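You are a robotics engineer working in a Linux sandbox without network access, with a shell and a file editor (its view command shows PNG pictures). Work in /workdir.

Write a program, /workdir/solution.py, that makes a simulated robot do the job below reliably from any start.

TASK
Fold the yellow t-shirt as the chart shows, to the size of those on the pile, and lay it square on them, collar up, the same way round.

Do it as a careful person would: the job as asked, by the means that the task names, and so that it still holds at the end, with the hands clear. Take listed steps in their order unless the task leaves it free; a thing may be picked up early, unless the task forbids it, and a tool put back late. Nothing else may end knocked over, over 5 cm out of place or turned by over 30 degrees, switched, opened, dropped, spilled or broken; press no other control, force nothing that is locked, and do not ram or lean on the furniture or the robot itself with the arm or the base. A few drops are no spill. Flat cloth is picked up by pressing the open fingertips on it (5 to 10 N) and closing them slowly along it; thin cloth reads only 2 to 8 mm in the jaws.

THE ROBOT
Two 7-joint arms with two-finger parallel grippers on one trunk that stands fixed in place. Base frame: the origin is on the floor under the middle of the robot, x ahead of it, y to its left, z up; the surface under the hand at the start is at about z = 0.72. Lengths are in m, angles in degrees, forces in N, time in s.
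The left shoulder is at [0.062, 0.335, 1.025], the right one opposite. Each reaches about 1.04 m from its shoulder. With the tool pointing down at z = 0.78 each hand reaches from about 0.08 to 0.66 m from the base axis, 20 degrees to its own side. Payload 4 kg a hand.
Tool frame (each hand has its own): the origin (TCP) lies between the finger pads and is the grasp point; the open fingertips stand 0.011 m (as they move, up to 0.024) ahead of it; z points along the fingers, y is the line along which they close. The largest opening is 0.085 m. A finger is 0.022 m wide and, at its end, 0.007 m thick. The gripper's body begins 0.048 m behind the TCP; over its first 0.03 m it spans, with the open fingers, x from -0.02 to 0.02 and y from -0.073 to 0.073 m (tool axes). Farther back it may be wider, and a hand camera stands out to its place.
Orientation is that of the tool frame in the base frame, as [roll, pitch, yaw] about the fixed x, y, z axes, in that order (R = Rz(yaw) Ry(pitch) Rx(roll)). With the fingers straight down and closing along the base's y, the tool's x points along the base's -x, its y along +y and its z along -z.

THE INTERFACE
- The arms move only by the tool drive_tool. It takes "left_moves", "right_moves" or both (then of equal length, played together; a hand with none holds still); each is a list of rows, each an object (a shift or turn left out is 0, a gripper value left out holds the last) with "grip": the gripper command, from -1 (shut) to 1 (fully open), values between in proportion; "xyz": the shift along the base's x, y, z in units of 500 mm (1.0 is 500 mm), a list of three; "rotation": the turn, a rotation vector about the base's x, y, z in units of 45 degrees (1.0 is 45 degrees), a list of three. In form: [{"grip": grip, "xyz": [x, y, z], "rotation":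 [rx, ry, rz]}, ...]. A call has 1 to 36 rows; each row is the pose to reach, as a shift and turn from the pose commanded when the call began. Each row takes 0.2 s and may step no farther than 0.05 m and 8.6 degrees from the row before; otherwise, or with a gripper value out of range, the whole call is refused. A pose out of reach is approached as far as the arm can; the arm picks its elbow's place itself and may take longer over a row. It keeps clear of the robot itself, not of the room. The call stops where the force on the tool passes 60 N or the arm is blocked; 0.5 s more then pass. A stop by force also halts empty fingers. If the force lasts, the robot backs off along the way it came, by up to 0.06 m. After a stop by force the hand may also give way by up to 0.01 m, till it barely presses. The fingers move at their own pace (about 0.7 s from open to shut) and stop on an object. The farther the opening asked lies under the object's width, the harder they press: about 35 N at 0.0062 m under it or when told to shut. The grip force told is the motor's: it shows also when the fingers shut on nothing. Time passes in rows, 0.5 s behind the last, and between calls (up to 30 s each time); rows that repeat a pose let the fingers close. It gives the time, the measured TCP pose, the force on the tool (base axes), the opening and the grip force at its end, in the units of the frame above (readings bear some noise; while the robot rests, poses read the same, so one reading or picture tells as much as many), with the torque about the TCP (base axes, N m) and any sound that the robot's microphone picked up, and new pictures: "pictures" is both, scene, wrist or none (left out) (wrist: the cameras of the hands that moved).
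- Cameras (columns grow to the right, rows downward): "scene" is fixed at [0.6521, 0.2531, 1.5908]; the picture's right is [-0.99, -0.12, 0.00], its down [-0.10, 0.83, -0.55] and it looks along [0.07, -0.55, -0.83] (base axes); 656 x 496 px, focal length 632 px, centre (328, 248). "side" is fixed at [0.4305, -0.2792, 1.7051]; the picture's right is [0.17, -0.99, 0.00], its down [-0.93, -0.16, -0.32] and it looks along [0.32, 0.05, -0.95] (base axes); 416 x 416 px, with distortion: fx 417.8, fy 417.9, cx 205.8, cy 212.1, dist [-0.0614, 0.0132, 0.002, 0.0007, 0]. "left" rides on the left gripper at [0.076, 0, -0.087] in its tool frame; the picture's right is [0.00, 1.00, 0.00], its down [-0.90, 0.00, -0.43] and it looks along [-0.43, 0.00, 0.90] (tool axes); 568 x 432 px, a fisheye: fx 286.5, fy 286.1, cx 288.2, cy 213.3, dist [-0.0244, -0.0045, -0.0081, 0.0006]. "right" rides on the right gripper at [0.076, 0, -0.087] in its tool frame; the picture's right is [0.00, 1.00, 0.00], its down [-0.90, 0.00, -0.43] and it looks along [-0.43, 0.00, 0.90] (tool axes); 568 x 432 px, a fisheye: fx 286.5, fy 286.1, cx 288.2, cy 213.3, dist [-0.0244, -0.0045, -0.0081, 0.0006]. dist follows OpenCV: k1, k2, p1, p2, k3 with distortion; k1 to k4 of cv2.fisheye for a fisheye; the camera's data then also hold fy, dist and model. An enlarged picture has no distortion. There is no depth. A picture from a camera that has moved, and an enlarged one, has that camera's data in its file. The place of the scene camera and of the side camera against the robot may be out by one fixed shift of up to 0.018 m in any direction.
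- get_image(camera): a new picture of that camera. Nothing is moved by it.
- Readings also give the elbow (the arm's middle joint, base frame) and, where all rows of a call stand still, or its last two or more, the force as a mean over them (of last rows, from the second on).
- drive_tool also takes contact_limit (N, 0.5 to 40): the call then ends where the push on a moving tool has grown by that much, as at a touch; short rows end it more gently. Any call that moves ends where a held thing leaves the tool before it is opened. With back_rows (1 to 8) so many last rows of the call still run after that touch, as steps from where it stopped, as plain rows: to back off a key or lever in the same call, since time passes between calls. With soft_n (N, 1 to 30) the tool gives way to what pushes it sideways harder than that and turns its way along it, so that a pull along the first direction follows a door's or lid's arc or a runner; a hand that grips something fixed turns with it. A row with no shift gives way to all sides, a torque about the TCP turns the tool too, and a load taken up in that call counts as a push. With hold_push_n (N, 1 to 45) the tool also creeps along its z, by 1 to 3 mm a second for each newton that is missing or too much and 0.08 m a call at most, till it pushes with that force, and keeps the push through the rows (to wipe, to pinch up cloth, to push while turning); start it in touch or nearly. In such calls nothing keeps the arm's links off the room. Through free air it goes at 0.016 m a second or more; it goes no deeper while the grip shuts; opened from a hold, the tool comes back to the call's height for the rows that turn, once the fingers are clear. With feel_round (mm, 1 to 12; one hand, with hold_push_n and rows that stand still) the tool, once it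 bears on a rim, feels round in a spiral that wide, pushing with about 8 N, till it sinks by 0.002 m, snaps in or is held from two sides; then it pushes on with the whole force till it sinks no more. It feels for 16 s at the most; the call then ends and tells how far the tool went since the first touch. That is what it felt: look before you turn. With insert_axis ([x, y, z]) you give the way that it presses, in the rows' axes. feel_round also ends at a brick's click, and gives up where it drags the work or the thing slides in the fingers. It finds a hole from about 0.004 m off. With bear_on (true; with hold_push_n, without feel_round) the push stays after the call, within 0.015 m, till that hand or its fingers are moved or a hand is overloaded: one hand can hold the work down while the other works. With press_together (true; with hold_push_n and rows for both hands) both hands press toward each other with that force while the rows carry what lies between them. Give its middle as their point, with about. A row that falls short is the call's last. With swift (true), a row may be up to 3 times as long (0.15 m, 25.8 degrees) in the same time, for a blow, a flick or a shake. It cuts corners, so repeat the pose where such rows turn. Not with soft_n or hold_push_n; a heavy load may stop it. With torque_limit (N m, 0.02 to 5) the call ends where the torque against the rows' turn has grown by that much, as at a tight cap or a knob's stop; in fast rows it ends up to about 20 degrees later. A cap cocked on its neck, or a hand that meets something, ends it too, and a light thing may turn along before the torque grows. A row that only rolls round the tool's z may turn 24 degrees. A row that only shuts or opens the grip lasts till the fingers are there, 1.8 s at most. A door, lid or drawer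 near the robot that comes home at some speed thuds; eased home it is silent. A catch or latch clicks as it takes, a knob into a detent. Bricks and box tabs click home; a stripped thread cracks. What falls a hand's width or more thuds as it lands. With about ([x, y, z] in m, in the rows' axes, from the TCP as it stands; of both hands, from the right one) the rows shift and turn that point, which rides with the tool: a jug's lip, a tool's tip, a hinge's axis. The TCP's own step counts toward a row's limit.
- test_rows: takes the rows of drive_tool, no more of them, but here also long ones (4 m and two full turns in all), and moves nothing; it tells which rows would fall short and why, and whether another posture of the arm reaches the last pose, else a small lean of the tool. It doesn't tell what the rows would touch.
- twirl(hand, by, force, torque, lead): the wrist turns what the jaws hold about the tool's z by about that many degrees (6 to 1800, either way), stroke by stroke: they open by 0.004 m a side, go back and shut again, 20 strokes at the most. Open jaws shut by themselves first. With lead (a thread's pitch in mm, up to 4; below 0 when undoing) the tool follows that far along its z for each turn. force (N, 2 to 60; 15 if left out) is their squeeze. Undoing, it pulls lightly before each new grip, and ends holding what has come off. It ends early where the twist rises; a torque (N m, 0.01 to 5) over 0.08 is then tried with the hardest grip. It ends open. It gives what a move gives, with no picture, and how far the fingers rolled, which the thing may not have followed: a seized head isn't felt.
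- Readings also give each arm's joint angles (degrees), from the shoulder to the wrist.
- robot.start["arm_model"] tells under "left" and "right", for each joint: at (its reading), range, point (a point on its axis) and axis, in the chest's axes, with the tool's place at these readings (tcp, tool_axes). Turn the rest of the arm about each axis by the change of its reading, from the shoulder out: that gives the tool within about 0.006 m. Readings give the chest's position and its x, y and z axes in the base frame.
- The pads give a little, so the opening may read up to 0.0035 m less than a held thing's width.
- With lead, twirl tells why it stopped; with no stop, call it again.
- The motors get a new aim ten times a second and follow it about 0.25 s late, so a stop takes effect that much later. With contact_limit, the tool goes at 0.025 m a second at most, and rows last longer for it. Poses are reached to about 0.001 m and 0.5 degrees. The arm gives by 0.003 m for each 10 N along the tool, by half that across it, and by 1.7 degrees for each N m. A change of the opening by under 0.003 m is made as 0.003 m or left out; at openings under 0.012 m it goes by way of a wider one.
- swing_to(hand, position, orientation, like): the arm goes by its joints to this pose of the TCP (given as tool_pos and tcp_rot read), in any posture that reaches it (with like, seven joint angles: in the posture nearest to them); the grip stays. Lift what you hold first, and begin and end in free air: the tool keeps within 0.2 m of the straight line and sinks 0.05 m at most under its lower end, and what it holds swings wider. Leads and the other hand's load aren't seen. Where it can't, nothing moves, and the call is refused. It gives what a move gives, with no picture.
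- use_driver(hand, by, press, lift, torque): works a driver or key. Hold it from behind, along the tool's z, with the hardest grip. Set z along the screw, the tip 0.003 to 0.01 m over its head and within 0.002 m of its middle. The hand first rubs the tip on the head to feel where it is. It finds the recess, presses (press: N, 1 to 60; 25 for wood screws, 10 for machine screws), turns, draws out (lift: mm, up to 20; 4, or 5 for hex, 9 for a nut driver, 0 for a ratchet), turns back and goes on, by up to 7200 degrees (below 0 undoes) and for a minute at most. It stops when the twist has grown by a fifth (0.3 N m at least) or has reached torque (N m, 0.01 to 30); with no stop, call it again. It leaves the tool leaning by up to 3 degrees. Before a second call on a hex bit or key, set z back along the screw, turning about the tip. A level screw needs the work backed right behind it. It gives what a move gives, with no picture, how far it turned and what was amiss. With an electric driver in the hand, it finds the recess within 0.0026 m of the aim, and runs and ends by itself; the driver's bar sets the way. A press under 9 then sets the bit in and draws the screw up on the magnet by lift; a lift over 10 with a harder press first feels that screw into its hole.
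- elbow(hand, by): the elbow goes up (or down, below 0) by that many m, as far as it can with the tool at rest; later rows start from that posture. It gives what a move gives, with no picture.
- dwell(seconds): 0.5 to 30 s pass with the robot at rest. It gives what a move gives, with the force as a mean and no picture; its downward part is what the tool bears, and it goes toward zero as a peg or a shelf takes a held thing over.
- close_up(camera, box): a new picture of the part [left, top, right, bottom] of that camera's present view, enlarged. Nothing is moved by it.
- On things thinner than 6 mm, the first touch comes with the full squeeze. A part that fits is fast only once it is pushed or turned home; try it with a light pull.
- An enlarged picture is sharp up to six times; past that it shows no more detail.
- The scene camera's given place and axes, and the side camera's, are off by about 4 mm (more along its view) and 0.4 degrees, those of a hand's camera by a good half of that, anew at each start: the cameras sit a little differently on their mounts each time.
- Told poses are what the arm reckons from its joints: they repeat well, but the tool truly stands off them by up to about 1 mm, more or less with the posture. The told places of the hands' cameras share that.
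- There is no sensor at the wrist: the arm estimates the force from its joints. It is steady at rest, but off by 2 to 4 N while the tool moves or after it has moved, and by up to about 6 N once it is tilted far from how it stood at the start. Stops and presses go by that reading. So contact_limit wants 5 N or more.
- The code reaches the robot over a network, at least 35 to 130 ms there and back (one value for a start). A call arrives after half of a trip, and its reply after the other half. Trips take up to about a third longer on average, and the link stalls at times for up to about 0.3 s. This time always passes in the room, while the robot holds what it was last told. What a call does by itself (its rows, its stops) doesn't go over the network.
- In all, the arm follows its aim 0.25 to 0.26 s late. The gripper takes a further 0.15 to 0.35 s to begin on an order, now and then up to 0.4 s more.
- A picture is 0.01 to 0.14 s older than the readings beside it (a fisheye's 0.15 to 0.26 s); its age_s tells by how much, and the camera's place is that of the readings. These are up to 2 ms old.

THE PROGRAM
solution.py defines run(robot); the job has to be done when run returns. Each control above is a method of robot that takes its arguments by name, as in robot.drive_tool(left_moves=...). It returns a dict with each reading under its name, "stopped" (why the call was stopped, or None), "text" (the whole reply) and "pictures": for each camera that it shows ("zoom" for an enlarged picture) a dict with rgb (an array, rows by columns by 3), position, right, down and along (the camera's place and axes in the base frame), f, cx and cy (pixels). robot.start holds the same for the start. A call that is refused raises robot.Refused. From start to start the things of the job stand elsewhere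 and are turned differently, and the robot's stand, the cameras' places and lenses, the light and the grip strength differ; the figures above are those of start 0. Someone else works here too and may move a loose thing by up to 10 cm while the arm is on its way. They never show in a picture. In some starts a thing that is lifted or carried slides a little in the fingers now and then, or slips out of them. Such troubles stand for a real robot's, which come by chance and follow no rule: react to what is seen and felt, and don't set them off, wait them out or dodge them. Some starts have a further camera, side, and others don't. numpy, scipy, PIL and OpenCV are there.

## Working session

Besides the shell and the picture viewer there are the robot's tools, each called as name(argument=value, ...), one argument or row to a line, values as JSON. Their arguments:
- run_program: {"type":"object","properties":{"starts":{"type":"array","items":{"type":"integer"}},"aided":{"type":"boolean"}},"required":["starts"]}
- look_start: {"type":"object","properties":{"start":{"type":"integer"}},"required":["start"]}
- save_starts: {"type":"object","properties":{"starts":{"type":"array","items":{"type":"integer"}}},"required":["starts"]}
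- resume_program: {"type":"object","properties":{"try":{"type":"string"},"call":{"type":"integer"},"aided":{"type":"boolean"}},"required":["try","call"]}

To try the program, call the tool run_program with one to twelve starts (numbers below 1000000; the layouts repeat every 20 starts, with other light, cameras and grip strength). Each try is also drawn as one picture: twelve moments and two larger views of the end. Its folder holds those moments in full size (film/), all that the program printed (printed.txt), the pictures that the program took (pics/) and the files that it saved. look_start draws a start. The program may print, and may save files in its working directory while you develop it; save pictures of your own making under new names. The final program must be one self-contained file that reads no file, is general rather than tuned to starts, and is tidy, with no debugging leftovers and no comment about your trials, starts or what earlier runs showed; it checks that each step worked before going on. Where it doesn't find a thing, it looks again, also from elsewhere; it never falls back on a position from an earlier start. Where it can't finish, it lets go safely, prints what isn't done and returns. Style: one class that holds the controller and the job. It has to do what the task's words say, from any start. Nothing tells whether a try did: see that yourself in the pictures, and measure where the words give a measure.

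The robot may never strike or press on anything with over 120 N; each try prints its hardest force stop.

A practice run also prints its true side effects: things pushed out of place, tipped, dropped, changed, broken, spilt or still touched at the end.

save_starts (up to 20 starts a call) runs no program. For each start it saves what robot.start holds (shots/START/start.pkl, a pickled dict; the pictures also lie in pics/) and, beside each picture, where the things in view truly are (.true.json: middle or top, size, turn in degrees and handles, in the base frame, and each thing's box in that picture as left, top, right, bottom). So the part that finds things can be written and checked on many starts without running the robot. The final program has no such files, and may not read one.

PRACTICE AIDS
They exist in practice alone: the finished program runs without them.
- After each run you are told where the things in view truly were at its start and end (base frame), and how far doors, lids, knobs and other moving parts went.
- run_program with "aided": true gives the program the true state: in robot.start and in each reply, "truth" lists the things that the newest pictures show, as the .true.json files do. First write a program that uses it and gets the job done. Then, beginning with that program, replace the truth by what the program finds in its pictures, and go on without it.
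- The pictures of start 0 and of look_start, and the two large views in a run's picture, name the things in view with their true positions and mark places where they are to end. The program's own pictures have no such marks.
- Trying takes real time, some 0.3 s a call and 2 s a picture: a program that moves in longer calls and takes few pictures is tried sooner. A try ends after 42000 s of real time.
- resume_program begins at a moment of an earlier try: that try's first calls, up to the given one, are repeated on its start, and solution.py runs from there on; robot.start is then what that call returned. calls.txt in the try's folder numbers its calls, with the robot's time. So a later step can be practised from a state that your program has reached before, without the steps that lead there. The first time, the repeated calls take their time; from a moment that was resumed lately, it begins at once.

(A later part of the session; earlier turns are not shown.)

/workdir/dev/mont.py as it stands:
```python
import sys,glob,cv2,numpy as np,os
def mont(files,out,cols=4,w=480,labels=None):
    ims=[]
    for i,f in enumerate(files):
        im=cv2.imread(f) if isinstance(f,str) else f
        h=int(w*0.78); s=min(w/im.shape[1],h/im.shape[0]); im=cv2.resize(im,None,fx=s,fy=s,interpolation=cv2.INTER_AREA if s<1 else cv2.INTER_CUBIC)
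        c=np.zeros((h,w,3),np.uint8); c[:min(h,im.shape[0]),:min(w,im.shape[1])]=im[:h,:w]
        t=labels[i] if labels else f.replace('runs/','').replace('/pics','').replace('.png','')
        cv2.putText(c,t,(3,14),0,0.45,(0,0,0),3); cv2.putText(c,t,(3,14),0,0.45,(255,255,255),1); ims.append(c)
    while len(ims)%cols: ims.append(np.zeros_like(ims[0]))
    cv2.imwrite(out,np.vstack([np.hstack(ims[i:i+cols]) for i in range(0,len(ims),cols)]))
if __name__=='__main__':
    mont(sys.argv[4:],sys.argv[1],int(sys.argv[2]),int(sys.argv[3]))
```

```bash
cd /workdir && cat src/20_motion.py src/30_survey.py src/40_spread.py dev/devlog.py dev/e4.py dev/mk.sh
```

```text
class ShirtFolder:
    def __init__(self, robot):
        self.robot = robot
        self.reply = robot.start
        self.aim = {hand: self.measured(hand, WIDE) for hand in HANDS}

    # ---- moving the arms ----

    def measured(self, hand, width):
        rot = Rotation.from_euler("xyz", self.reply[hand + "_tcp_rot"], degrees=True)
        return Pose(np.array(self.reply[hand + "_tool_pos"]) + rot.apply(UP) * finger_lead(width), rot, width)

    def drive(self, rows, **options):
        """Send rows of poses; True if they all ran and the hands got to the last."""
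        moves = {}
        for hand, poses in rows.items():
            start = self.aim[hand]
            moves[hand + "_moves"] = [
                {"grip": float(np.clip(2 * pose.width / WIDE - 1, -1, 1)),
                 "xyz": ((tcp_of(pose) - tcp_of(start)) / 0.5).tolist(),
                 "rotation": ((pose.rot * start.rot.inv()).as_rotvec() / (math.pi / 4)).tolist()}
                for pose in poses]
        self.reply = self.robot.drive_tool(**moves, **options)
        arrived = not self.reply["stopped"]
        for hand, poses in rows.items():
            got = self.measured(hand, poses[-1].width)
            arrived &= np.linalg.norm(got.tip - poses[-1].tip) < 0.012
            arrived &= (got.rot * poses[-1].rot.inv()).magnitude() < 0.1
        for hand, poses in rows.items():
            self.aim[hand] = poses[-1] if arrived else self.measured(hand, poses[-1].width)
        return bool(arrived)

    def move(self, paths, **options):
        """Take the hands through their poses in step with each other."""
        rows = {hand: [] for hand in paths}
        last = {hand: self.aim[hand] for hand in paths}
        for i in range(max(len(path) for path in paths.values())):
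            goal = {hand: path[min(i, len(path) - 1)] for hand, path in paths.items()}
            count = 1
            for hand in paths:
                a, b = last[hand], goal[hand]
                turn = (b.rot * a.rot.inv()).magnitude()
                sway = 0.024 * turn + 1.6 * abs(finger_lead(b.width) - finger_lead(a.width))
                way = np.linalg.norm(b.tip - a.tip)
                count = max(count, math.ceil(max(way / b.step, (way + sway) / 0.049, turn / 0.145) - 1e-6))
            for hand in paths:
                rows[hand] += [blend(last[hand], goal[hand], (k + 1) / count) for k in range(count)]
            last = goal
        total = len(next(iter(rows.values())))
        return all(self.drive({hand: poses[i:i + 36] for hand, poses in rows.items()}, **options)
                   for i in range(0, total, 36))

    @staticmethod
    def camera_pose(position, heading, pitch):
        """The pose that puts a hand's camera here, looking pitch degrees up from straight down."""
        rot = lean(heading, pitch + CAMERA_TILT)
        return Pose(np.array(position) - rot.apply(CAMERA_ON_TOOL - UP * finger_lead(WIDE)), rot, WIDE)

    def go(self, paths, **options):
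        if not self.move(paths, **options):
            raise Setback(self.reply["stopped"] or "an arm fell short")

    def swing(self, hand, pose):
        """Go to a pose in free air with the elbow up, where it is clear of the walls and of the other arm."""
        like = [-SIDE[hand] * bearing(hand, pose.tip), 15, 0, 85, 0, 55, 0]
        try:
            self.reply = self.robot.swing_to(hand=hand, position=tcp_of(pose._replace(width=self.aim[hand].width)).tolist(),
                                             orientation=pose.rot.as_euler("xyz", degrees=True).tolist(), like=like)
        except self.robot.Refused:
            return False
        self.aim[hand] = self.measured(hand, self.aim[hand].width)
        return not self.reply["stopped"]

    def picture(self, hand):
        return self.robot.get_image(camera=hand)["pictures"][hand]

    # ---- finding the table, the pile and the shirt ----

    def survey(self):
        bearings = {hand: bearing(hand, self.aim[hand].tip) for hand in HANDS}

        def lookout(hand, reach, pitch):
            return self.camera_pose(above(SHOULDER[hand][:2] + reach * along(bearings[hand]), 0.50), bearings[hand], pitch)

        for hand in HANDS:
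            self.swing(hand, lookout(hand, 0.50, 0))
        pictures = [self.picture(hand) for hand in HANDS]
        self.go({hand: [lookout(hand, 0.58, 20)] for hand in HANDS})
        pictures += [self.picture(hand) for hand in HANDS]
        self.map_table(pictures)

    def map_table(self, pictures):
        centre, half, res = (0.6, 0.0), 0.95, 0.004
        self.pile, fit = max((find_pile(top_view(p, centre, half, res, PILE_HEIGHT)) for p in pictures), key=lambda f: f[1])
        views = [top_view(picture, centre, half, res) for picture in pictures]
        view = views[0]
        table = largest(morph(np.any([v.table for v in views], 0), cv2.MORPH_OPEN, 5))
        cloth = np.any([v.cloth | v.ink for v in views], 0)
        beside = morph(np.any([v.seen & ~v.table for v in views], 0) & ~table & ~cloth, cv2.MORPH_OPEN, 4)
        self.edge = front_edge(view, table, beside)
        inward = local(self.edge, cells_of(view, view.seen | True))[:, 0].reshape(table.shape)
        labels, _ = ndimage.label(cloth & (inward > -0.05))
        on_table = np.isin(labels, labels[morph(table, cv2.MORPH_DILATE, 3) & (labels > 0)])
        pile = hull_mask(view, rectangle(self.pile, PILE_SIZE[0] + 0.01, PILE_SIZE[1] + 0.01))
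        blocked = morph((inward > 0.03) & ~table & ~on_table, cv2.MORPH_OPEN, 5) | pile
        self.lane, self.lane_length, margins = plan_lane(view, blocked, self.edge)
        shirt = largest(morph(on_table & ~np.any([pile_mask(view, p, self.pile) for p in pictures], 0), cv2.MORPH_OPEN, 2))
        self.shirt_at = cells_of(view, shirt).mean(0)
        return view, table, blocked, shirt, margins, fit

    def parked(self, hand, busy):
        """A pose of waiting, well to its own side of the place where the other hand is busy."""
        heading = bearing(hand, busy + SIDE[hand] * 0.40 * left_of(along(self.lane[2])))
        if hand == "right":
            heading = max(heading, min(bearing(hand, self.pile), 0))
        return Pose(above(SHOULDER[hand][:2] + 0.54 * along(heading), 0.32), lean(heading, 10), WIDE)

    def clear_of_table(self, hand):
        pose = self.aim[hand]
        return pose._replace(tip=above(pose.tip, max(0.12, pose.tip[2] - TABLE_Z)), step=0.045)

    def look_from(self, hand, xy, height, heading, pitch):
        other = OTHER[hand]
        self.go({hand: [self.clear_of_table(hand), self.camera_pose(above(xy, height), heading, pitch)],
                 other: [self.clear_of_table(other), self.parked(other, xy)]})
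        return self.picture(hand)

    def look_at_lane(self):
        xy = place(self.lane, 0.055)
        hand = "left" if xy[1] > -0.02 else "right"
        return self.look_from(hand, xy, 0.54, self.lane[2], 2)

    def pair(self, s, height, half, tilt, most=100, **more):
        """Poses of both hands side by side in the lane."""
        return {hand: reach(hand, place(self.lane, s, SIDE[hand] * half), height, self.lane[2] - SIDE[hand] * 20,
                            tilt, most, **more) for hand in HANDS}

    def go_pairs(self, *pairs, **options):
        return self.go({hand: [pair[hand] for pair in pairs] for hand in HANDS}, **options)


# ---------------- dev ----------------
import builtins,time,os,re,pickle
LOG=open('log.txt','w')
def log(*a): builtins.print(*a,file=LOG,flush=True)
def start_no(): return int(re.search(r'start(\d+)',os.getcwd()).group(1))
def r3(a): return '('+','.join(('%.3f'%x).replace('0.','.',1) if abs(x)<1 else '%.3f'%x for x in np.ravel(a))+')'
def r0(a): return '('+','.join('%.0f'%x for x in np.ravel(a))+')'
_drive=ShirtFolder.drive
def drive(self,rows,**o):
    import inspect
    t0=time.time(); ok=_drive(self,rows,**o); r=self.reply
    who=[f.function for f in inspect.stack()[1:6] if f.function not in('move','<genexpr>','go','drive','go_pairs')][0]
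    log('%s %dr %.0fs t=%.0f'%(who,len(next(iter(rows.values()))),time.time()-t0,r['clock']),*['%s%s F%s w%.1f J%s e%.2f'%(h[0].upper(),r3(self.measured(h,rows[h][-1].width).tip),r0(r[h+'_ft_force']),r[h+'_grip_width']*1000,r0(r[h+'_joint angles']),r[h+'_elbow'][1]) for h in rows])
    if not ok: log('  !!',[r3(p[-1].tip) for p in rows.values()],r['stopped'],'|',' '.join(l for l in r['text'].split('\n') if not l.startswith(('left_','right_','chest','clock','truth')))[:500])
    return ok
ShirtFolder.drive=drive

_swing=ShirtFolder.swing
def swing(self,hand,pose):
    t0=time.time(); ok=_swing(self,hand,pose); r=self.reply
    log('swing %.0fs t=%.0f'%(time.time()-t0,r['clock']),hand,ok,r0(r[hand+'_joint angles']),r3(r[hand+'_elbow']),'' if ok else r['text'][-300:]); return ok
ShirtFolder.swing=swing

def dry(robot):
    d=ShirtFolder(robot); d.survey(); log('PILE',r3(d.pile),'EDGE',r3(d.edge),'LANE',r3(d.lane),d.lane_length,'SHIRT',r3(d.shirt_at))
    c=d.pile[:2]; h='right' if c[1]<-0.02 else 'left'; b=bearing(h,c)
    d.look_from(h,c-0.08*along(b),0.40,b,0); robot.close_up(camera=h,box=[164,40,404,250])
    d.look_at_lane(); F=d.lane_length
    for k in range(2):
        d.go_pairs(d.pair(0.40 if k else 0.05,0.12,0.12,0),d.pair(0.40 if k else 0.05,0.075,0.12,0))
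        d.go_pairs(d.pair(0.3,0.25,0.12,25),d.pair(0.25,0.46,0.12,40))
        d.go_pairs(d.pair(F,0.46,0.125,40))
        d.go_pairs(d.pair(F,0.42,0.125,40),d.pair(F/2,0.24,0.125,35),d.pair(0.0,0.075,0.125,30))
        d.look_at_lane()
    o=OTHER[h]; u=along(d.pile[2]); p=place(d.lane,0.0)
    s=1 if wrap(d.lane[2]-bearing(h,p))>wrap(bearing(h,c)-d.pile[2]) else -1; s*=(1 if start_no()%2 else -1); log('ROLL',s,d.lane[2]-bearing(h,p),d.pile[2]-bearing(h,c))
    d.go({o:[d.parked(o,p if o=='left' else c)],h:[reach(h,p,0.25,d.lane[2],10,roll=s*90),reach(h,p,0.07,d.lane[2],30,roll=s*90)]})
    p=place(d.lane,0.08)
    d.go({h:[reach(h,p,0.28,d.lane[2],0,roll=r*s) for r in(90,0,-90)]})
    d.go({h:[reach(h,c+u*0.12,0.29,d.pile[2],30,roll=-s*90)]})
    d.go({h:[reach(h,c-u*0.11,0.08,d.pile[2],45,roll=-s*90)]})
def run(robot):
    try: dry(robot)
    except Exception:
        import traceback; log(traceback.format_exc()); print('EXC')
#!/bin/bash
cd /workdir; cat src/[0-8]*.py dev/devlog.py "$@" > solution.py
```

```bash
cd /workdir && cat dev/e3.py | head -220; cat dev/lib.py; cat dev/stub.py
```

```text
LOG=open('log.txt','w')
import builtins
def print(*a,**k): builtins.print(*a,file=LOG,flush=True)
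def wrap(a): return (a+180)%360-180
def ang(v): return math.degrees(math.atan2(v[1],v[0]))
def P(xy,z): return np.array([xy[0],xy[1],z])
def orient(h,xy,close,t0=0):
    hs=[ang(close)+90,ang(close)-90]; b=bearing(h,xy)
    hh=min(hs,key=lambda a:abs(wrap(a-b)))
    R0=aim(hh,0)
    for t in range(t0,66,2):
        R=aim(hh,t)
        if wrist(h,P(xy,0.72)-R.apply([0,0,0.024]),R)<0.695: break
    return R
def tcp(xy,R,w,dz): return P(xy,0.72+abs(R.apply([1,0,0])[2])*0.011+dz)-R.apply([0,0,1])*tip(w)
def multi(d,W,step=0.04,tag='',**kw):
    if len(W)==2: return d.go2(W['left'],W['right'],step=step,tag=tag,**kw)
    (h,w),=W.items(); return d.go(h,*w,step=step,tag=tag,**kw)
def truth(d,cam):
    o=d.r.get_image(camera=cam); T=[t for t in o['truth'] if 'lies_open' in t]
    T=T[0] if T else None; print('TRUTH',cam,T); return T
def pinch(d,G,style,dz,w):
    """G: hand -> (xy,R,shift)"""
    for att in range(2):
        multi(d,{h:[(tcp(xy,R,w,0.08),R,gw(w)),(tcp(xy,R,w,0.015),R,gw(w)),(tcp(xy,R,w,dz),R,gw(w),2)] for h,(xy,R,sh) in G.items()},0.048,'down')
        if style==0:
            tr={h:[(tcp(xy+sh*min(1,k/2),R,0,dz)+[0,0,0.0012*(k%2)],R,-1) for k in range(1,5)] for h,(xy,R,sh) in G.items()}
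        else:
            n=4
            tr={h:[(tcp(xy+sh*min(1,k/n),R,w*max(0,1-k/n),dz)+R.apply([0.0015*(k%2),0,0])*[1,1,0],R,gw(w*max(0,1-k/n))) for k in range(1,n+3)] for h,(xy,R,sh) in G.items()}
        d.rows(tr,'shut')
        if all(d.last[h+'_grip_width']>0.0012 for h in G): return True
        print('MISS'); style=1; dz-=0.002; w=0.045
        multi(d,{h:[(d.p[h]+[0,0,0.03],None,gw(w),3)] for h in G},tag='again')
    return False
def look(d,h,xy,zoom=False):
    o='left' if h=='right' else 'right'; s=1 if o=='left' else -1
    W={h:[(d.p[h]+[0,0,0.1],None,0.5),campose([xy[0]-0.16,xy[1],1.2],0,10)+(1.0,)],o:[(d.p[o]+[0,0,0.1 if d.p[o][2]<0.95 else 0],None,0.5),([0.5,xy[1]+s*0.36,1.08],aim(0,25),1.0)]}
    multi(d,W,0.049,'look'); joints(d); T=truth(d,h)
    if zoom:
        d.r.close_up(camera=h,box=[134,10,434,260])
    return T
def fold(d,G,Q,style,dz,w,apex,n=None):
    pinch(d,G,style,dz,w)
    W={}
    for h,(xy,R,sh) in G.items():
        q=Q[h]; xy=xy+sh; L=np.linalg.norm(q-xy); n=max(5,int(L/0.028)+2); W[h]=[]
        R1=R if wrist(h,tcp(q,R,0,0),R)<0.7 else orient(h,q,R.apply([0,1,0]))
        sl=Slerp([0,1],Rot.concatenate([R,R1]))
        for k in range(1,n+1):
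            a=math.pi*k/n; f=0.5*(k/n)+0.5*(1-math.cos(a))/2
            W[h].append((tcp(xy+(q-xy)*f,sl(f),0,0.010*k/n+apex*math.sin(a)),sl(f),-1))
        W[h]+=[(tcp(q,R1,0,0.010+0.0015*k),R1,gw(0.03)) for k in range(1,4)]+[(tcp(q,R1,0,0.04),R1,gw(0.03)),(tcp(q,R1,0,0.08),R1,gw(0.03))]
    m=max(len(t) for t in W.values())
    d.rows(W,'fold'); 
def run(robot):
    v=start_no()//20; print('WALL',time.strftime('%H:%M:%S'),v)
    d=Dev(robot); T=shirt(robot.start); pile=max([t for t in robot.start['truth'] if t['name'].startswith('folded')] or [dict(centre=[0.645,-0.344,0.751],yaw=-88)],key=lambda t:t['centre'][2])
    style=v%2; dz=[0.001,0.001,0.003,0.003,0.001,0.001,0.002,0.002][v]; w=[0.04,0.04,0.04,0.04,0.03,0.03,0.03,0.03][v]
    unwind(d); Z=np.zeros(2)
    if v<2:
        R=aim(0,0); ww=[0.0,0.04][v]
        d.go('left',(tcp([0.58,0.33],R,ww,0.03),R,gw(ww)))
        for z in (0.006,0.003,0.0,-0.003,-0.006): d.go('left',(tcp([0.58,0.33],R,ww,z),R,gw(ww),2),tag='touch %.3f cmd %.4f'%(z,tcp([0,0],R,ww,z)[2]))
        d.go('left',(d.p['left']+[0,0,0.15],))
    neck=np.array(T['neck'][:2])+[0.002,-0.008]; slv=np.array(T['corners'][3][:2])+[-0.010,0.010]
    pinch(d,{'left':(neck,aim(0,10),Z),'right':(slv,fit('right',P(slv,0.74),20),Z)},style,dz,0.045)
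    yc=0.08; s=0.115
    def pair(x,z,t,g=None,s_=None): return [([x,yc+k*(s_ or s),z],aim(0,t),g) for k in(1,-1)]
    def seq(*ps,step=0.045,tag='',**kw): return d.go2([p[0] for p in ps],[p[1] for p in ps],step=step,tag=tag,**kw)
    seq(pair(0.72,0.92,25,None,0.11),pair(0.80,1.13,45),pair(0.79,1.06,45),pair(0.53,0.77,12),pair(0.525,0.765,12,gw(0.04)),pair(0.52,0.768,12,gw(0.04)),pair(0.515,0.772,12,gw(0.04)),tag='lay1')
    T=look(d,'left',[0.66,yc],True)
    H=sorted([np.array(p[:2]) for p in T['own_corners'][:2]],key=lambda p:-p[1]); e=unit(H[0]-H[1]); nrm=np.array([e[1],-e[0]])
    if np.linalg.norm(H[0]-H[1])<0.15 or nrm[0]<0.5: return
    gl=H[0]-e*0.016-nrm*0.014; gr=H[1]+e*0.016-nrm*0.014
    pinch(d,{'left':(gl,orient('left',gl,e),Z),'right':(gr,orient('right',gr,e),Z)},style,dz,w)
    s=np.linalg.norm(gl-gr)/2-0.01
    seq(pair(0.72,0.92,30),pair(0.62,1.18,45),tag='lift')
    seq(pair(0.62,1.18,45,None,s+0.04),contact_limit=5,tag='stretch')
    s=(d.last['left_tool_pos'][1]-d.last['right_tool_pos'][1])/2-0.004; print('S',s)
    truth(d,'scene')
    end=lambda x,k,t:[pair(x,0.752,t),pair(x+k*0.002,0.752,t,gw(0.03)),pair(x+k*0.004,0.753,t,gw(0.03)),pair(x+k*0.012,0.756,t,gw(0.03)),pair(x+k*0.03,0.78,t,gw(0.03))]
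    if v in(0,1,4): seq(pair(0.43,1.17,25),pair(0.43,1.03,20),pair(0.60,0.86,25),pair(0.80,0.77,36),*end(0.90,1,42),tag='lay2 edge')
    elif v in(2,5,6): seq(pair(0.48,1.17,30),pair(0.52,1.10,30),pair(0.84,0.79,40),*end(0.90,1,42),tag='lay2 away')
    else: seq(pair(0.90,1.17,70),pair(0.90,1.09,62),pair(0.56,0.78,14),*end(0.51,-1,12),tag='lay2 toward')
    T=look(d,'left',[0.70,yc],True)
    if T['lies_open']<0.6: return
    if v in(3,7):
        N=np.array(T['neck'][:2]); a=unit(N-np.mean(T['own_corners'][:2],0)[:2]); e=np.array([-a[1],a[0]]); k=0.13 if v==3 else 0.10
        gl=N+e*k-a*0.02; gr=N-e*k-a*0.02
        pinch(d,{'left':(gl,orient('left',gl,e),Z),'right':(gr,orient('right',gr,e),Z)},style,dz,w)
        s=k-0.014
        seq(pair(0.80,0.92,40),pair(0.86,1.18,70),pair(0.90,1.16,70),pair(0.90,1.09,62),pair(0.57,0.78,14),*end(0.52,-1,12),tag='lay3 toward')
        T=look(d,'left',[0.70,yc],True)
        if T['lies_open']<0.6: return
    H=[np.array(p[:2]) for p in T['own_corners'][:2]]; S=[np.array(p[:2]) for p in T['own_corners'][2:]]; N=np.array(T['neck'][:2])
    o=(H[0]+H[1])/2; a=unit(N-o); b=np.array([-a[1],a[0]])
    if b[1]<0: b=-b
    for sg,h in((1,'left'),(-1,'right')):
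        Hh=max([np.array(p[:2]) for p in T['own_corners'][:2]],key=lambda p:sg*p@b); Ss=max([np.array(p[:2]) for p in T['own_corners'][2:]],key=lambda p:sg*p@b)
        mirror=lambda p:p-2*b*((p-o)@b-sg*0.088)
        ps=Ss-sg*b*0.025-a*0.025; ph=Hh-sg*b*0.012+a*0.03
        jobs=[(ps,0.075),(ph,0.035)]
        if v in(1,5,7): jobs=jobs[::-1]
        for i,(p,apex) in enumerate(jobs):
            if i:
                T=look(d,h,[0.70,yc])
                if apex<0.05:
                    H2=max([np.array(x[:2]) for x in T['own_corners'][:2]],key=lambda x:sg*x@b); q=mirror(p); p=p+H2-Hh
                else:
                    S2=max([np.array(x[:2]) for x in T['own_corners'][2:]],key=lambda x:sg*x@b); q=mirror(p); p=p+S2-Ss
            else: q=mirror(p)
            fold(d,{h:(p,orient(h,p,b),Z)},{h:q},style,dz,w,apex)
        T=look(d,h,[0.70,yc])
    top=N+a*0.02
    if v in(0,2,3,5):
        G={h:(o+a*0.015+sg*b*0.065,) for h,sg in(('left',1),('right',-1))}
        G={h:(g[0],aim(ang(b)-90-sg*12,38 if g[0][0]>0.7 else 10),Z) for (h,g),sg in zip(G.items(),(1,-1))}
        G={h:(xy,Rot.from_rotvec(np.append(b*0+[1,0],0)*math.radians(-sg*0))*R,z) for (h,(xy,R,z)),sg in zip(G.items(),(1,-1))}
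        G={h:(xy+sg*b*0.012,R,z) for (h,(xy,R,z)),sg in zip(G.items(),(1,-1))}
        fold(d,G,{h:top-a*0.015+sg*b*0.077 for h,sg in(('left',1),('right',-1))},style,dz+0.001,w,0.12)
    else:
        p=o+a*0.015; fold(d,{'left':(p,orient('left',p,b),Z)},{'left':top-a*0.015},style,dz,w,0.12)
    T=look(d,'right',[0.66,yc],True)
    if a[0]>0: return
    N=np.array(T['neck'][:2]); p=N-a*0.008; R=aim(ang(a)-90,0)
    pinch(d,{'right':(p,R,Z)},1,0.003,0.07)
    c=np.array(pile['centre'][:2]); u=hd(pile['yaw']+90)[:2]; R=Rot.from_euler('y',-14,degrees=True)*aim(pile['yaw']+180,0)
    d.go('right',(P(p-a*0.05,0.84),),(P(p-a*0.06+[0,-0.05],0.99),),(P(c-u*0.14,1.02),R),tag='carry'); truth(d,'scene'); truth(d,'side')
    d.go('right',(P(c-u*0.115,0.97),),(P(c+u*0.075,0.80),),(P(c+u*0.08,0.798),None,gw(0.035),3),(P(c+u*0.14,0.805),None,None,3),step=0.03,tag='place')
    look(d,'right',c+[0.06,0],True)
    print('WALL',time.strftime('%H:%M:%S'))
import glob,json,pickle,sys,time,re,os
for f in sorted(glob.glob('/workdir/src/[0-8]*.py')): pass
exec(''.join(open(f).read() for f in sorted(glob.glob('/workdir/src/[0-8]*.py'))))
sys.path.insert(0,'/workdir/dev')
from mont import mont
np.set_printoptions(suppress=True,linewidth=200,precision=3)
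def load(f):
    j=json.load(open(f.replace('.png','.json'))); j['rgb']=cv2.imread(f)[:,:,::-1].copy()
    for k in('position','right','down','along'): j[k]=np.array(j[k])
    return j
def rgbview(p,centre,half,res,height=0.002):
    o=np.asarray(centre,float)-half; st=np.arange(round(2*half/res)+1)*res
    x,y=np.meshgrid(o[0]+st,o[1]+st,indexing='ij'); c,r,seen=project(p,np.dstack([x,y,np.full_like(x,TABLE_Z+height)]))
    return cv2.remap(p['rgb'][:,:,::-1].copy(),c.astype('f4'),r.astype('f4'),cv2.INTER_CUBIC)
def poly(im,view,pts,col,closed=True,th=1):
    cv2.polylines(im,[np.round(16*(np.asarray(pts)-view.origin)/view.res).astype(np.int32)[:,::-1].copy()],closed,col,th,cv2.LINE_AA,4)
def upright(im): return im[::-1,::-1].copy()
def bare():
    d=ShirtFolder.__new__(ShirtFolder); return d
import sys,os,pickle,numpy as np,math,json,glob,cv2
sys.path.insert(0,'/workdir/dev')
from kin import *
def loadpic(f):
    j=json.load(open(f.replace('.png','.json'))); j['rgb']=cv2.imread(f)[:,:,::-1].copy()
    for k in('position','right','down','along'): j[k]=np.array(j[k])
    return j
class Stub:
    """kinematics by min-norm IK; pictures replayed from a list"""
    class Refused(Exception): pass
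    def __init__(s,n,pics):
        s.start=pickle.load(open(f'/workdir/shots/{n%20}/start.pkl','rb')); s.o=dict(s.start); s.pics=list(pics); s.arm={h:Arm(h) for h in('left','right')}
        s.q={h:np.array(s.o[h+'_joint angles']) for h in s.arm}; s.cmd={h:(np.array(s.o[h+'_tool_pos']),Rot.from_euler('xyz',s.o[h+'_tcp_rot'],degrees=True)) for h in s.arm}
        s.emin=9; s.gap=9; s.notes=[]; s.lim=0; s.shut={h:0 for h in s.arm}
    def read(s,h):
        p,R=s.cmd[h]; s.o[h+'_tool_pos']=p.round(4).tolist(); s.o[h+'_tcp_rot']=R.as_euler('xyz',degrees=True).round(2).tolist()
        s.o[h+'_joint angles']=s.q[h].round(1).tolist(); s.o[h+'_elbow']=s.arm[h].fk(s.q[h])[2][3].tolist()
    def watch(s):
        C={}
        for h in s.arm:
            x,X,P,_=s.arm[h].fk(s.q[h]); t=np.linspace(0,1,8)[:,None]; z=X[:,2]
            pts=[P[1]+(P[3]-P[1])*t,P[3]+(P[5]-P[3])*t,P[5]+(x-z*0.06-P[5])*t,x+z*0.02-z*0.08*t,[x+X@[0.076,0,-0.087]]]
            C[h]=(np.vstack(pts),np.r_[[0.047]*24,np.linspace(0.012,0.045,8),0.025])
            if h=='right': s.emin=min(s.emin,P[3][1],P[5][1])
        g=(np.linalg.norm(C['left'][0][:,None]-C['right'][0],axis=2)-C['left'][1][:,None]-C['right'][1]).min()
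        if g<s.gap: s.gap=g; s.gap_at=s.o['clock']
    def drive_tool(s,**a):
        hs=[h for h in s.arm if h+'_moves' in a]; n=len(a[hs[0]+'_moves']); base=dict(s.cmd); assert 1<=n<=36
        for i in range(n):
            for h in hs:
                r=a[h+'_moves'][i]; q=base[h][0]+np.array(r['xyz'])*0.5; Q=Rot.from_rotvec(np.array(r['rotation'])*math.pi/4)*base[h][1]; lp,lr=s.cmd[h]
                k=3 if a.get('swift') else 1
                assert np.linalg.norm(q-lp)<=0.05*k and np.degrees((lr.inv()*Q).magnitude())<=8.6*k,(np.linalg.norm(q-lp),np.degrees((lr.inv()*Q).magnitude())); assert -1<=r['grip']<=1
                s.q[h]=s.arm[h].line(s.q[h],q,Q.as_matrix(),n=1,it=12); s.cmd[h]=(q,Q); x=s.arm[h].fk(s.q[h])[0]
                if np.linalg.norm(x-q)>0.004: s.notes.append('short %s t=%.0f %s'%(h,s.o['clock'],s.q[h].round()))
                s.o[h+'_grip_width']=max(0.004,(r['grip']+1)*0.0425)
            s.o['clock']+=0.2; s.watch()
        for h in hs: s.read(h)
        s.o['clock']+=0.6; s.o['stopped']=None; return dict(s.o)
    def swing_to(s,hand,position,orientation,like):
        R=Rot.from_euler('xyz',orientation,degrees=True); s.q[hand]=s.arm[hand].line(np.array(like,float),np.array(position),R.as_matrix()); s.cmd[hand]=(np.array(position),R); s.read(hand); s.o['clock']+=3; return dict(s.o)
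    def get_image(s,camera):
        f=s.pics.pop(0) if len(s.pics)>1 else s.pics[0]; return dict(pictures={camera:loadpic(f)},truth=[])
    def close_up(s,**k): return dict(pictures={'zoom':loadpic(s.pics[0])},truth=[])
def play(n,pics,fn='run'):
    os.makedirs(f'/tmp/x_start{n}',exist_ok=True); os.chdir(f'/tmp/x_start{n}'); g={}
    exec(compile(open('/workdir/solution.py').read(),'solution.py','exec'),g); r=Stub(n,pics); g[fn](r)
    print(n,'t %.0f emin %.2f gap %.3f at %.0f'%(r.o['clock'],r.emin,r.gap,r.gap_at),r.notes[:2],len(r.notes)); return r
```

```bash
cd /workdir && ls runs/007_start7 runs/007_start7/pics runs/009_start11/pics; cat runs/007_start7/log.txt | head -60; cat dev/mont.py
```

```text
runs/007_start7:
calls.txt
film
film.png
log.txt
pics
printed.txt
solution.py

runs/007_start7/pics:
000_left.json
000_left.png
000_right.json
000_right.png
000_scene.json
000_scene.png
000_side.json
000_side.png
016_left.json
016_left.png
017_zoom.json
017_zoom.png
024_scene.json
024_scene.png
029_left.json
029_left.png
030_zoom.json
030_zoom.png
036_left.json
036_left.png
043_left.json
043_left.png
050_right.json
050_right.png
060_right.json
060_right.png
067_right.json
067_right.png
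068_zoom.json
068_zoom.png
073_scene.json
073_scene.png
074_side.json
074_side.png
078_right.json
078_right.png
079_zoom.json
079_zoom.png

runs/009_start11/pics:
000_left.json
000_left.png
000_right.json
000_right.png
000_scene.json
000_scene.png
000_side.json
000_side.png
005_left.json
005_left.png
006_right.json
006_right.png
008_left.json
008_left.png
009_right.json
009_right.png
012_right.json
012_right.png
013_zoom.json
013_zoom.png
015_left.json
015_left.png
024_left.json
024_left.png
032_left.json
032_left.png
WALL 01:13:04 0
unwind [7 rows 10.2s] t=2.8 stop None | left p[0.51, 0.1871, 0.9882] r[179.9, -0.1, -34.5] F[-0.1, 0.7, 0.2] w0.0853 gf0.0 | right p[0.5001, -0.2113, 1.0245] r[179.9, -0.2, 41.0] F[-1.2, 1.3, -1.0] w0.0853 gf0.0
go [7 rows 8.5s] t=4.9 stop None | left p[0.5798, 0.3307, 0.7743] r[-179.9, 0.0, 0.0] F[0.4, -0.3, 0.3] w0.0 gf32.9
touch 0.006 cmd 0.7505 [2 rows 4.2s] t=5.8 stop None | left p[0.5804, 0.3306, 0.7506] r[-179.9, 0.1, 0.1] F[1.1, -1.0, -0.3] w0.0 gf32.3
touch 0.003 cmd 0.7475 [2 rows 4.7s] t=6.8 stop None | left p[0.58, 0.3302, 0.7476] r[-179.9, 0.0, 0.0] F[1.0, 0.0, -0.6] w0.0 gf32.2
touch 0.000 cmd 0.7445 [2 rows 4.0s] t=7.7 stop None | left p[0.58, 0.3302, 0.7444] r[-179.9, 0.0, 0.0] F[2.0, -0.9, -0.9] w0.0 gf32.4
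touch -0.003 cmd 0.7415 [2 rows 4.2s] t=8.7 stop None | left p[0.5802, 0.3301, 0.7439] r[-179.9, 0.0, 0.0] F[0.8, -0.5, 2.9] w0.0 gf32.2
touch -0.006 cmd 0.7385 [2 rows 4.3s] t=9.6 stop None | left p[0.5802, 0.3301, 0.7439] r[-180.0, 0.0, 0.0] F[-1.0, -0.4, 8.7] w0.0 gf31.8
go [4 rows 6.6s] t=11.1 stop None | left p[0.5799, 0.3306, 0.8892] r[-179.9, 0.0, 0.0] F[0.8, 0.0, 0.7] w0.0 gf31.8
down [12 rows 70.5s] t=14.1 stop None | left p[0.6749, 0.139, 0.7473] r[179.9, -10.2, 0.0] F[-1.1, 0.0, 4.5] w0.0452 gf0.5 | right p[0.7301, -0.0636, 0.7469] r[180.0, -8.2, 20.2] F[-2.4, 0.8, 3.3] w0.0455 gf1.2
shut [4 rows 96.2s] t=15.4 stop None | left p[0.6741, 0.1372, 0.749] r[179.7, -10.2, -0.2] F[-2.6, -3.4, 3.9] w0.006 gf4.4 | right p[0.7291, -0.0623, 0.7493] r[-180.0, -8.4, 20.3] F[-0.6, 2.8, 2.6] w0.0027 gf39.5
lay1 [24 rows 295.5s] t=20.8 stop None | left p[0.5145, 0.195, 0.772] r[179.8, -12.1, 0.1] F[0.3, -0.7, 0.2] w0.0405 gf0.1 | right p[0.5145, -0.0353, 0.7721] r[-179.9, -12.0, 0.1] F[-0.9, 1.5, -2.9] w0.04 gf0.0
look [10 rows 49.3s] t=23.5 stop None | left p[0.4878, 0.0799, 1.0854] r[180.0, -35.5, 0.0] F[-0.6, -0.7, -1.1] w0.0853 gf0.0 | right p[0.5001, -0.2807, 1.0796] r[-179.8, -25.1, 0.0] F[-0.7, 1.7, -2.2] w0.0853 gf0.1
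   J [109.0, 31.6, 98.3, 103.5, -27.6, 47.5, -6.6] [-0.0021, 0.113, 1.38] [84.5, -0.8, 76.7, 106.0, 5.0, 49.3, -10.0] [0.0698, -0.331, 1.4462]
TRUTH left {'name': 'yellow t-shirt', 'centre': [0.635, 0.094, 0.733], 'corners': [[0.501, 0.23, 0.736], [0.498, -0.047, 0.73], [0.789, -0.083, 0.725], [0.792, 0.159, 0.727]], 'top_z': 0.767, 'own_corners': [[0.747, -0.034, 0.721], [0.8, 0.113, 0.722], [0.653, 0.19, 0.727], [0.552, -0.054, 0.732]], 'lies_open': 0.58, 'neck': [0.529, 0.188, 0.744]}
down [14 rows 41.1s] t=27.4 stop None | left p[0.7793, 0.1088, 0.7474] r[179.7, -12.2, -19.5] F[-0.4, 3.5, 3.8] w0.0405 gf0.0 | right p[0.7358, -0.0156, 0.7461] r[-179.5, -13.8, -20.3] F[-1.3, -3.1, 1.7] w0.04 gf0.0
shut [4 rows 58.2s] t=28.7 stop None | left p[0.7769, 0.1028, 0.7502] r[178.9, -12.3, -20.1] F[-4.1, -0.3, 3.5] w0.0065 gf39.8 | right p[0.7345, -0.0113, 0.7479] r[-179.7, -13.8, -20.0] F[2.1, 1.5, -1.8] w0.004 gf40.0
lift [12 rows 226.6s] t=34.4 stop None | left p[0.6222, 0.1408, 1.1816] r[178.3, -44.9, 0.6] F[-1.1, 9.6, 2.3] w0.0065 gf39.7 | right p[0.6216, 0.0198, 1.1785] r[-179.4, -45.0, 0.2] F[1.0, -7.2, -7.2] w0.004 gf39.7
stretch [1 rows 43.7s] t=35.8 stop stopped in row 1 (left hand): the force on the tool changed by as much as was asked; the commanded pose now lies on the row's line, as far along as the tool got | left p[0.6198, 0.1407, 1.1791] r[179.1, -44.7, -0.4] F[0.4, -1.1, -1.7] w0.0065 gf40.0 | right p[0.6191, 0.0191, 1.1806] r[-178.8, -45.2, -0.3] F[-0.8, 4.4, -1.2] w0.004 gf39.9
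clock: 35.8
left_tool_pos: [0.6198, 0.1407, 1.1791]
left_tcp_rot: [179.1, -44.7, -0.4]
left_ft_force: [0.4, -1.1, -1.7]
left_ft_torque: [-0.03, 0.13, -0.44]
left_grip_width: 0.0065
left_gripper_force: 40.0
left_joint angles: [19.0, 10.9, -11.1, 86.4, 30.3, 45.5, -42.6]
left_elbow: [0.136, 0.3101, 1.4381]
right_tool_pos: [0.6191, 0.0191, 1.1806]
right_tcp_rot: [-178.8, -45.2, -0.3]
right_ft_force: 
S 0.05679999999999999
TRUTH scene {'name': 'yellow t-shirt', 'centre': [0.612, 0.092, 1.018], 'corners': [[0.632, 0.204, 0.947], [0.543, 0.204, 0.93], [0.573, -0.02, 0.872], [0.706, -0.007, 1.177]], 'top_z': 1.193, 'own_corners': [[0.656, 0.019, 1.165], [0.656, 0.153, 1.151], [0.608, 0.201, 0.93], [0.606, -0.032, 0.865]], 'lies_open': 0.19, 'neck': [0.603, 0.133, 0.817]}
lay2 edge [27 rows 302.3s] t=44.1 stop None | left p[0.9129, 0.1462, 0.7548] r[-179.5, -42.2, 0.7] F[-1.2, 7.2, -1.4] w0.03 gf0.2 | right p[0.914, 0.0137, 0.755] r[179.7, -42.0, -0.5] F[0.5, -4.3, -1.2] w0.0295 gf0.1
look [15 rows 37.5s] t=49.1 stop None | left p[0.5273, 0.0715, 1.0873] r[-179.9, -35.5, -0.1] F[-0.9, -0.9, 0.0] w0.084 gf0.0 | right p[0.4939, -0.2712, 1.079] r[179.7, -25.2, 0.8] F[-1.8, 2.8, -3.5] w0.0853 gf0.0
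   J [-2.2, 22.1, -61.4, 94.5, 55.6, 62.4, -75.8] [0.2131, 0.3441, 1.4172] [102.1, 8.5, 103.1, 106.9, -10.6, 50.0, 5.1] [0.0589, -0.2599, 1.4401]
TRUTH left {'name': 'yellow t-shirt', 'centre': [0.768, 0.087, 0.73], 'corners': [[0.973, 0.151, 0.73], [0.566, 0.132, 0.733], [0.641, -0.093, 0.728], [0.991, -0.018, 0.73]], 'top_z': 0.768, 'own_corners': [[0.952, 0.02, 0.722], [0.941, 0.164, 0.722], [0.659, 0.203, 0.734], [0.64, -0.083, 0.735]], 'lies_open': 0.63, 'neck': [0.56, 0.122, 0.742]}
down [11 rows 26.3s] t=51.9 stop None | left p[0.6813, 0.1669, 0.7482] r[-179.9, -0.2, -4.5] F[-2.7, -0.5, 3.6] w0.0408 gf0.2
shut [4 rows 75.6s] t=54.2 stop None | left p[0.6837, 0.1753, 0.7497] r[180.0, -0.4, -4.7] F[-0.5, -0.8, 8.4] w0.006 gf15.2
fold [10 rows 72.4s] t=56.8 stop None | left p[0.6858, 0.2259, 0.8224] r[-180.0, 0.0, -4.7] F[0.2, 0.1, -0.5] w0.0305 gf0.1
look [9 rows 9.1s] t=59.2 stop None | left p[0.528, 0.0805, 1.0822] r[-179.6, -35.4, -0.2] F[-1.1, -1.9, 1.4] w0.0848 gf0.1 | right p[0.5005, -0.2806, 1.0804] r[179.6, -24.9, 0.0] F[-2.1, 1.1, -2.5] w0.0853 gf0.0
   J [-3.1, 21.3, -60.3, 95.9, 54.8, 60.6, -75.0] [0.207, 0.3469, 1.419] [95.6, 7.6, 97.0, 105.6, -9.1, 50.6, 3.9] [0.066, -0.2672, 1.441]
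TRUTH left {'name': 'yellow t-shirt', 'centre': [0.769, 0.103, 0.729], 'corners': [[0.972, 0.152, 0.729], [0.6, 0.191, 0.728], [0.639, -0.089, 0.729], [0.988, -0.017, 0.726]], 'top_z': 0.762, 'own_corners': [[0.952, 0.02, 0.722], [0.94, 0.164, 0.722], [0.67, 0.265, 0.723], [0.636, -0.078, 0.734]], 'lies_open': 0.68, 'neck': [0.577, 0.148, 0.74]}
down [14 rows 25.4s] t=62.6 stop None | left p[0.8983, 0.1558, 0.747] r[-179.7, -32.3, -4.3] F[-2.2, 1.1, 5.4] w0.0405 gf1.2
shut [4 rows 32.8s] t=64.0 stop None | left p[0.8973, 0.156, 0.7483] r[-180.0, -32.1, -4.4] F[-0.6, -1.2, 4.2] w0.0067 gf22.1
fold [10 rows 61.5s] t=66.7 stop None | left p[0.9016, 0.2129, 0.8233] r[180.0, -31.7, -4.4] F[-0.4, 0.6, 0.4] w0.03 gf0.0
look [12 rows 8.8s] t=69.9 stop None | left p[0.5281, 0.0805, 1.0822] r[-179.9, -35.4, -0.4] F[-0.5, -1.9, -0.3] w0.0853 gf0.1 | right p[0.5007, -0.2802, 1.0806] r[179.6, -24.6, 0.0] F[0.0, 1.2, -1.4] w0.0833 gf0.1
   J [-4.8, 22.0, -62.8, 96.1, 55.9, 61.1, -75.5] [0.211, 0.352, 1.4169] [94.1, 7.6, 95.3, 105.3, -9.1, 51.0, 3.8] [0.0681, -0.2669, 1.4409]
TRUTH left {'name': 'yellow t-shirt', 'centre': [0.784, 0.135, 0.73], 'corners': [[0.959, 0.235, 0.743], [0.602, 0.19, 0.73], [0.683, -0.07, 0.729], [1.01, 0.05, 0.729]], 'top_z': 0.767, 'own_corners': [[0.971, 0.076, 0.721], [0.944, 0.23, 0.722], [0.673, 0.266, 0.722], [0.68, -0.061, 0.734]], 'lies_open': 0.67, 'neck': [0.583, 0.144, 0.743]}
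down [13 rows 18.1s] t=73.5 stop None | right p[0.7064, -0.038, 0.7455] r[179.9, -3.9, -4.6] F[-2.5, 1.2, 1.5] w0.0405 gf0.1
shut [4 rows 27.6s] t=74.9 stop None | right p[0.7059, -0.038, 0.7474] r[179.9, -3.9, -4.6] F[-1.6, 0.2, 1.6] w0.0035 gf20.8
fold [11 rows 127.9s] t=80.8 stop None | right p[0.7084, 0.0705, 0.787] r[179.9, -16.5, -4.7] F[-1.9, 1.7, -2.9] w0.0032 gf39.7
look [11 rows 37.9s] t=83.3 stop None | left p[0.5247, 0.125, 1.0811] r[-179.7, -34.1, -0.5] F[-2.8, -1.0, 0.4] w0.0673 gf0.1 | right p[0.6973, 0.0709, 0.8998] r[179.7, -17.7, -4.1] F[-0.4, 2.7, -1.5] w0.0665 gf0.0
   J [-15.6, 18.3, -65.6, 99.7, 50.3, 56.4, -68.1] [0.179, 0.373, 1.426] [24.2, 70.0, -63.1, 33.7, 72.3, 83.7, -58.6] [0.4221, -0.177, 1.1741]
TRUTH right {'name': 'yellow t-shirt', 'centre': [0.781, 0.139, 0.73], 'corners': [[0.68, 0.278, 0.722], [0.624, 0.041, 0.73], [1.002, 0.02, 0.725], [1.017, 0.171, 0.723]], 'top_z': 0.764, 'own_corners': [[0.974, 0.064, 0.721], [0.945, 0.229, 0.722], [0.673, 0.266, 0.722], [0.715, 0.065, 0.749]], 'lies_open': 0.62, 'neck': [0.578, 0.151, 0.74]}
down [10 rows 6.4s] t=85.8 stop None | right p[0.9247, 0.0795, 0.7817] r[-178.8, -64.4, -5.5] F[-0.7, 2.8, -3.3] w0.0395 gf0.0
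shut [4 rows 9.4s] t=87.0 stop None | right p[0.9214, 0.0775, 0.7575] r[-179.7, -63.8, -4.2] F[0.4, 3.0, -4.5] w0.0 gf31.8
MISS
again [3 rows 5.8s] t=88.2 stop None | right p[0.9207, 0.0774, 0.7866] r[-179.7, -63.9, -4.2] F[-1.7, 2.4, -3.3] w0.0455 gf0.1
down [5 rows 6.2s] t=89.3 stop None | right p[0.9191, 0.0748, 0.7539] r[178.7, -63.1, -3.1] F[1.1, 3.1, -4.6] w0.0455 gf0.0
import sys,glob,cv2,numpy as np,os
def mont(files,out,cols=4,w=480,labels=None):
    ims=[]
    for i,f in enumerate(files):
        im=cv2.imread(f) if isinstance(f,str) else f
        h=int(w*0.78); s=min(w/im.shape[1],h/im.shape[0]); im=cv2.resize(im,None,fx=s,fy=s,interpolation=cv2.INTER_AREA if s<1 else cv2.INTER_CUBIC)
        c=np.zeros((h,w,3),np.uint8); c[:min(h,im.shape[0]),:min(w,im.shape[1])]=im[:h,:w]
        t=labels[i] if labels else f.replace('runs/','').replace('/pics','').replace('.png','')
        cv2.putText(c,t,(3,14),0,0.45,(0,0,0),3); cv2.putText(c,t,(3,14),0,0.45,(255,255,255),1); ims.append(c)
    while len(ims)%cols: ims.append(np.zeros_like(ims[0]))
    cv2.imwrite(out,np.vstack([np.hstack(ims[i:i+cols]) for i in range(0,len(ims),cols)]))
if __name__=='__main__':
    mont(sys.argv[4:],sys.argv[1],int(sys.argv[2]),int(sys.argv[3]))
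```

```bash
cd /workdir && python3 dev/mont.py /tmp/a.png 4 480 runs/007_start7/pics/017_zoom.png runs/007_start7/pics/024_scene.png runs/007_start7/pics/030_zoom.png runs/009_start11/pics/015_left.png runs/007_start67/pics/0*zoom.png runs/007_start147/pics/0*zoom.png runs/009_start11/pics/013_zoom.png
```

```text
(no output)
```

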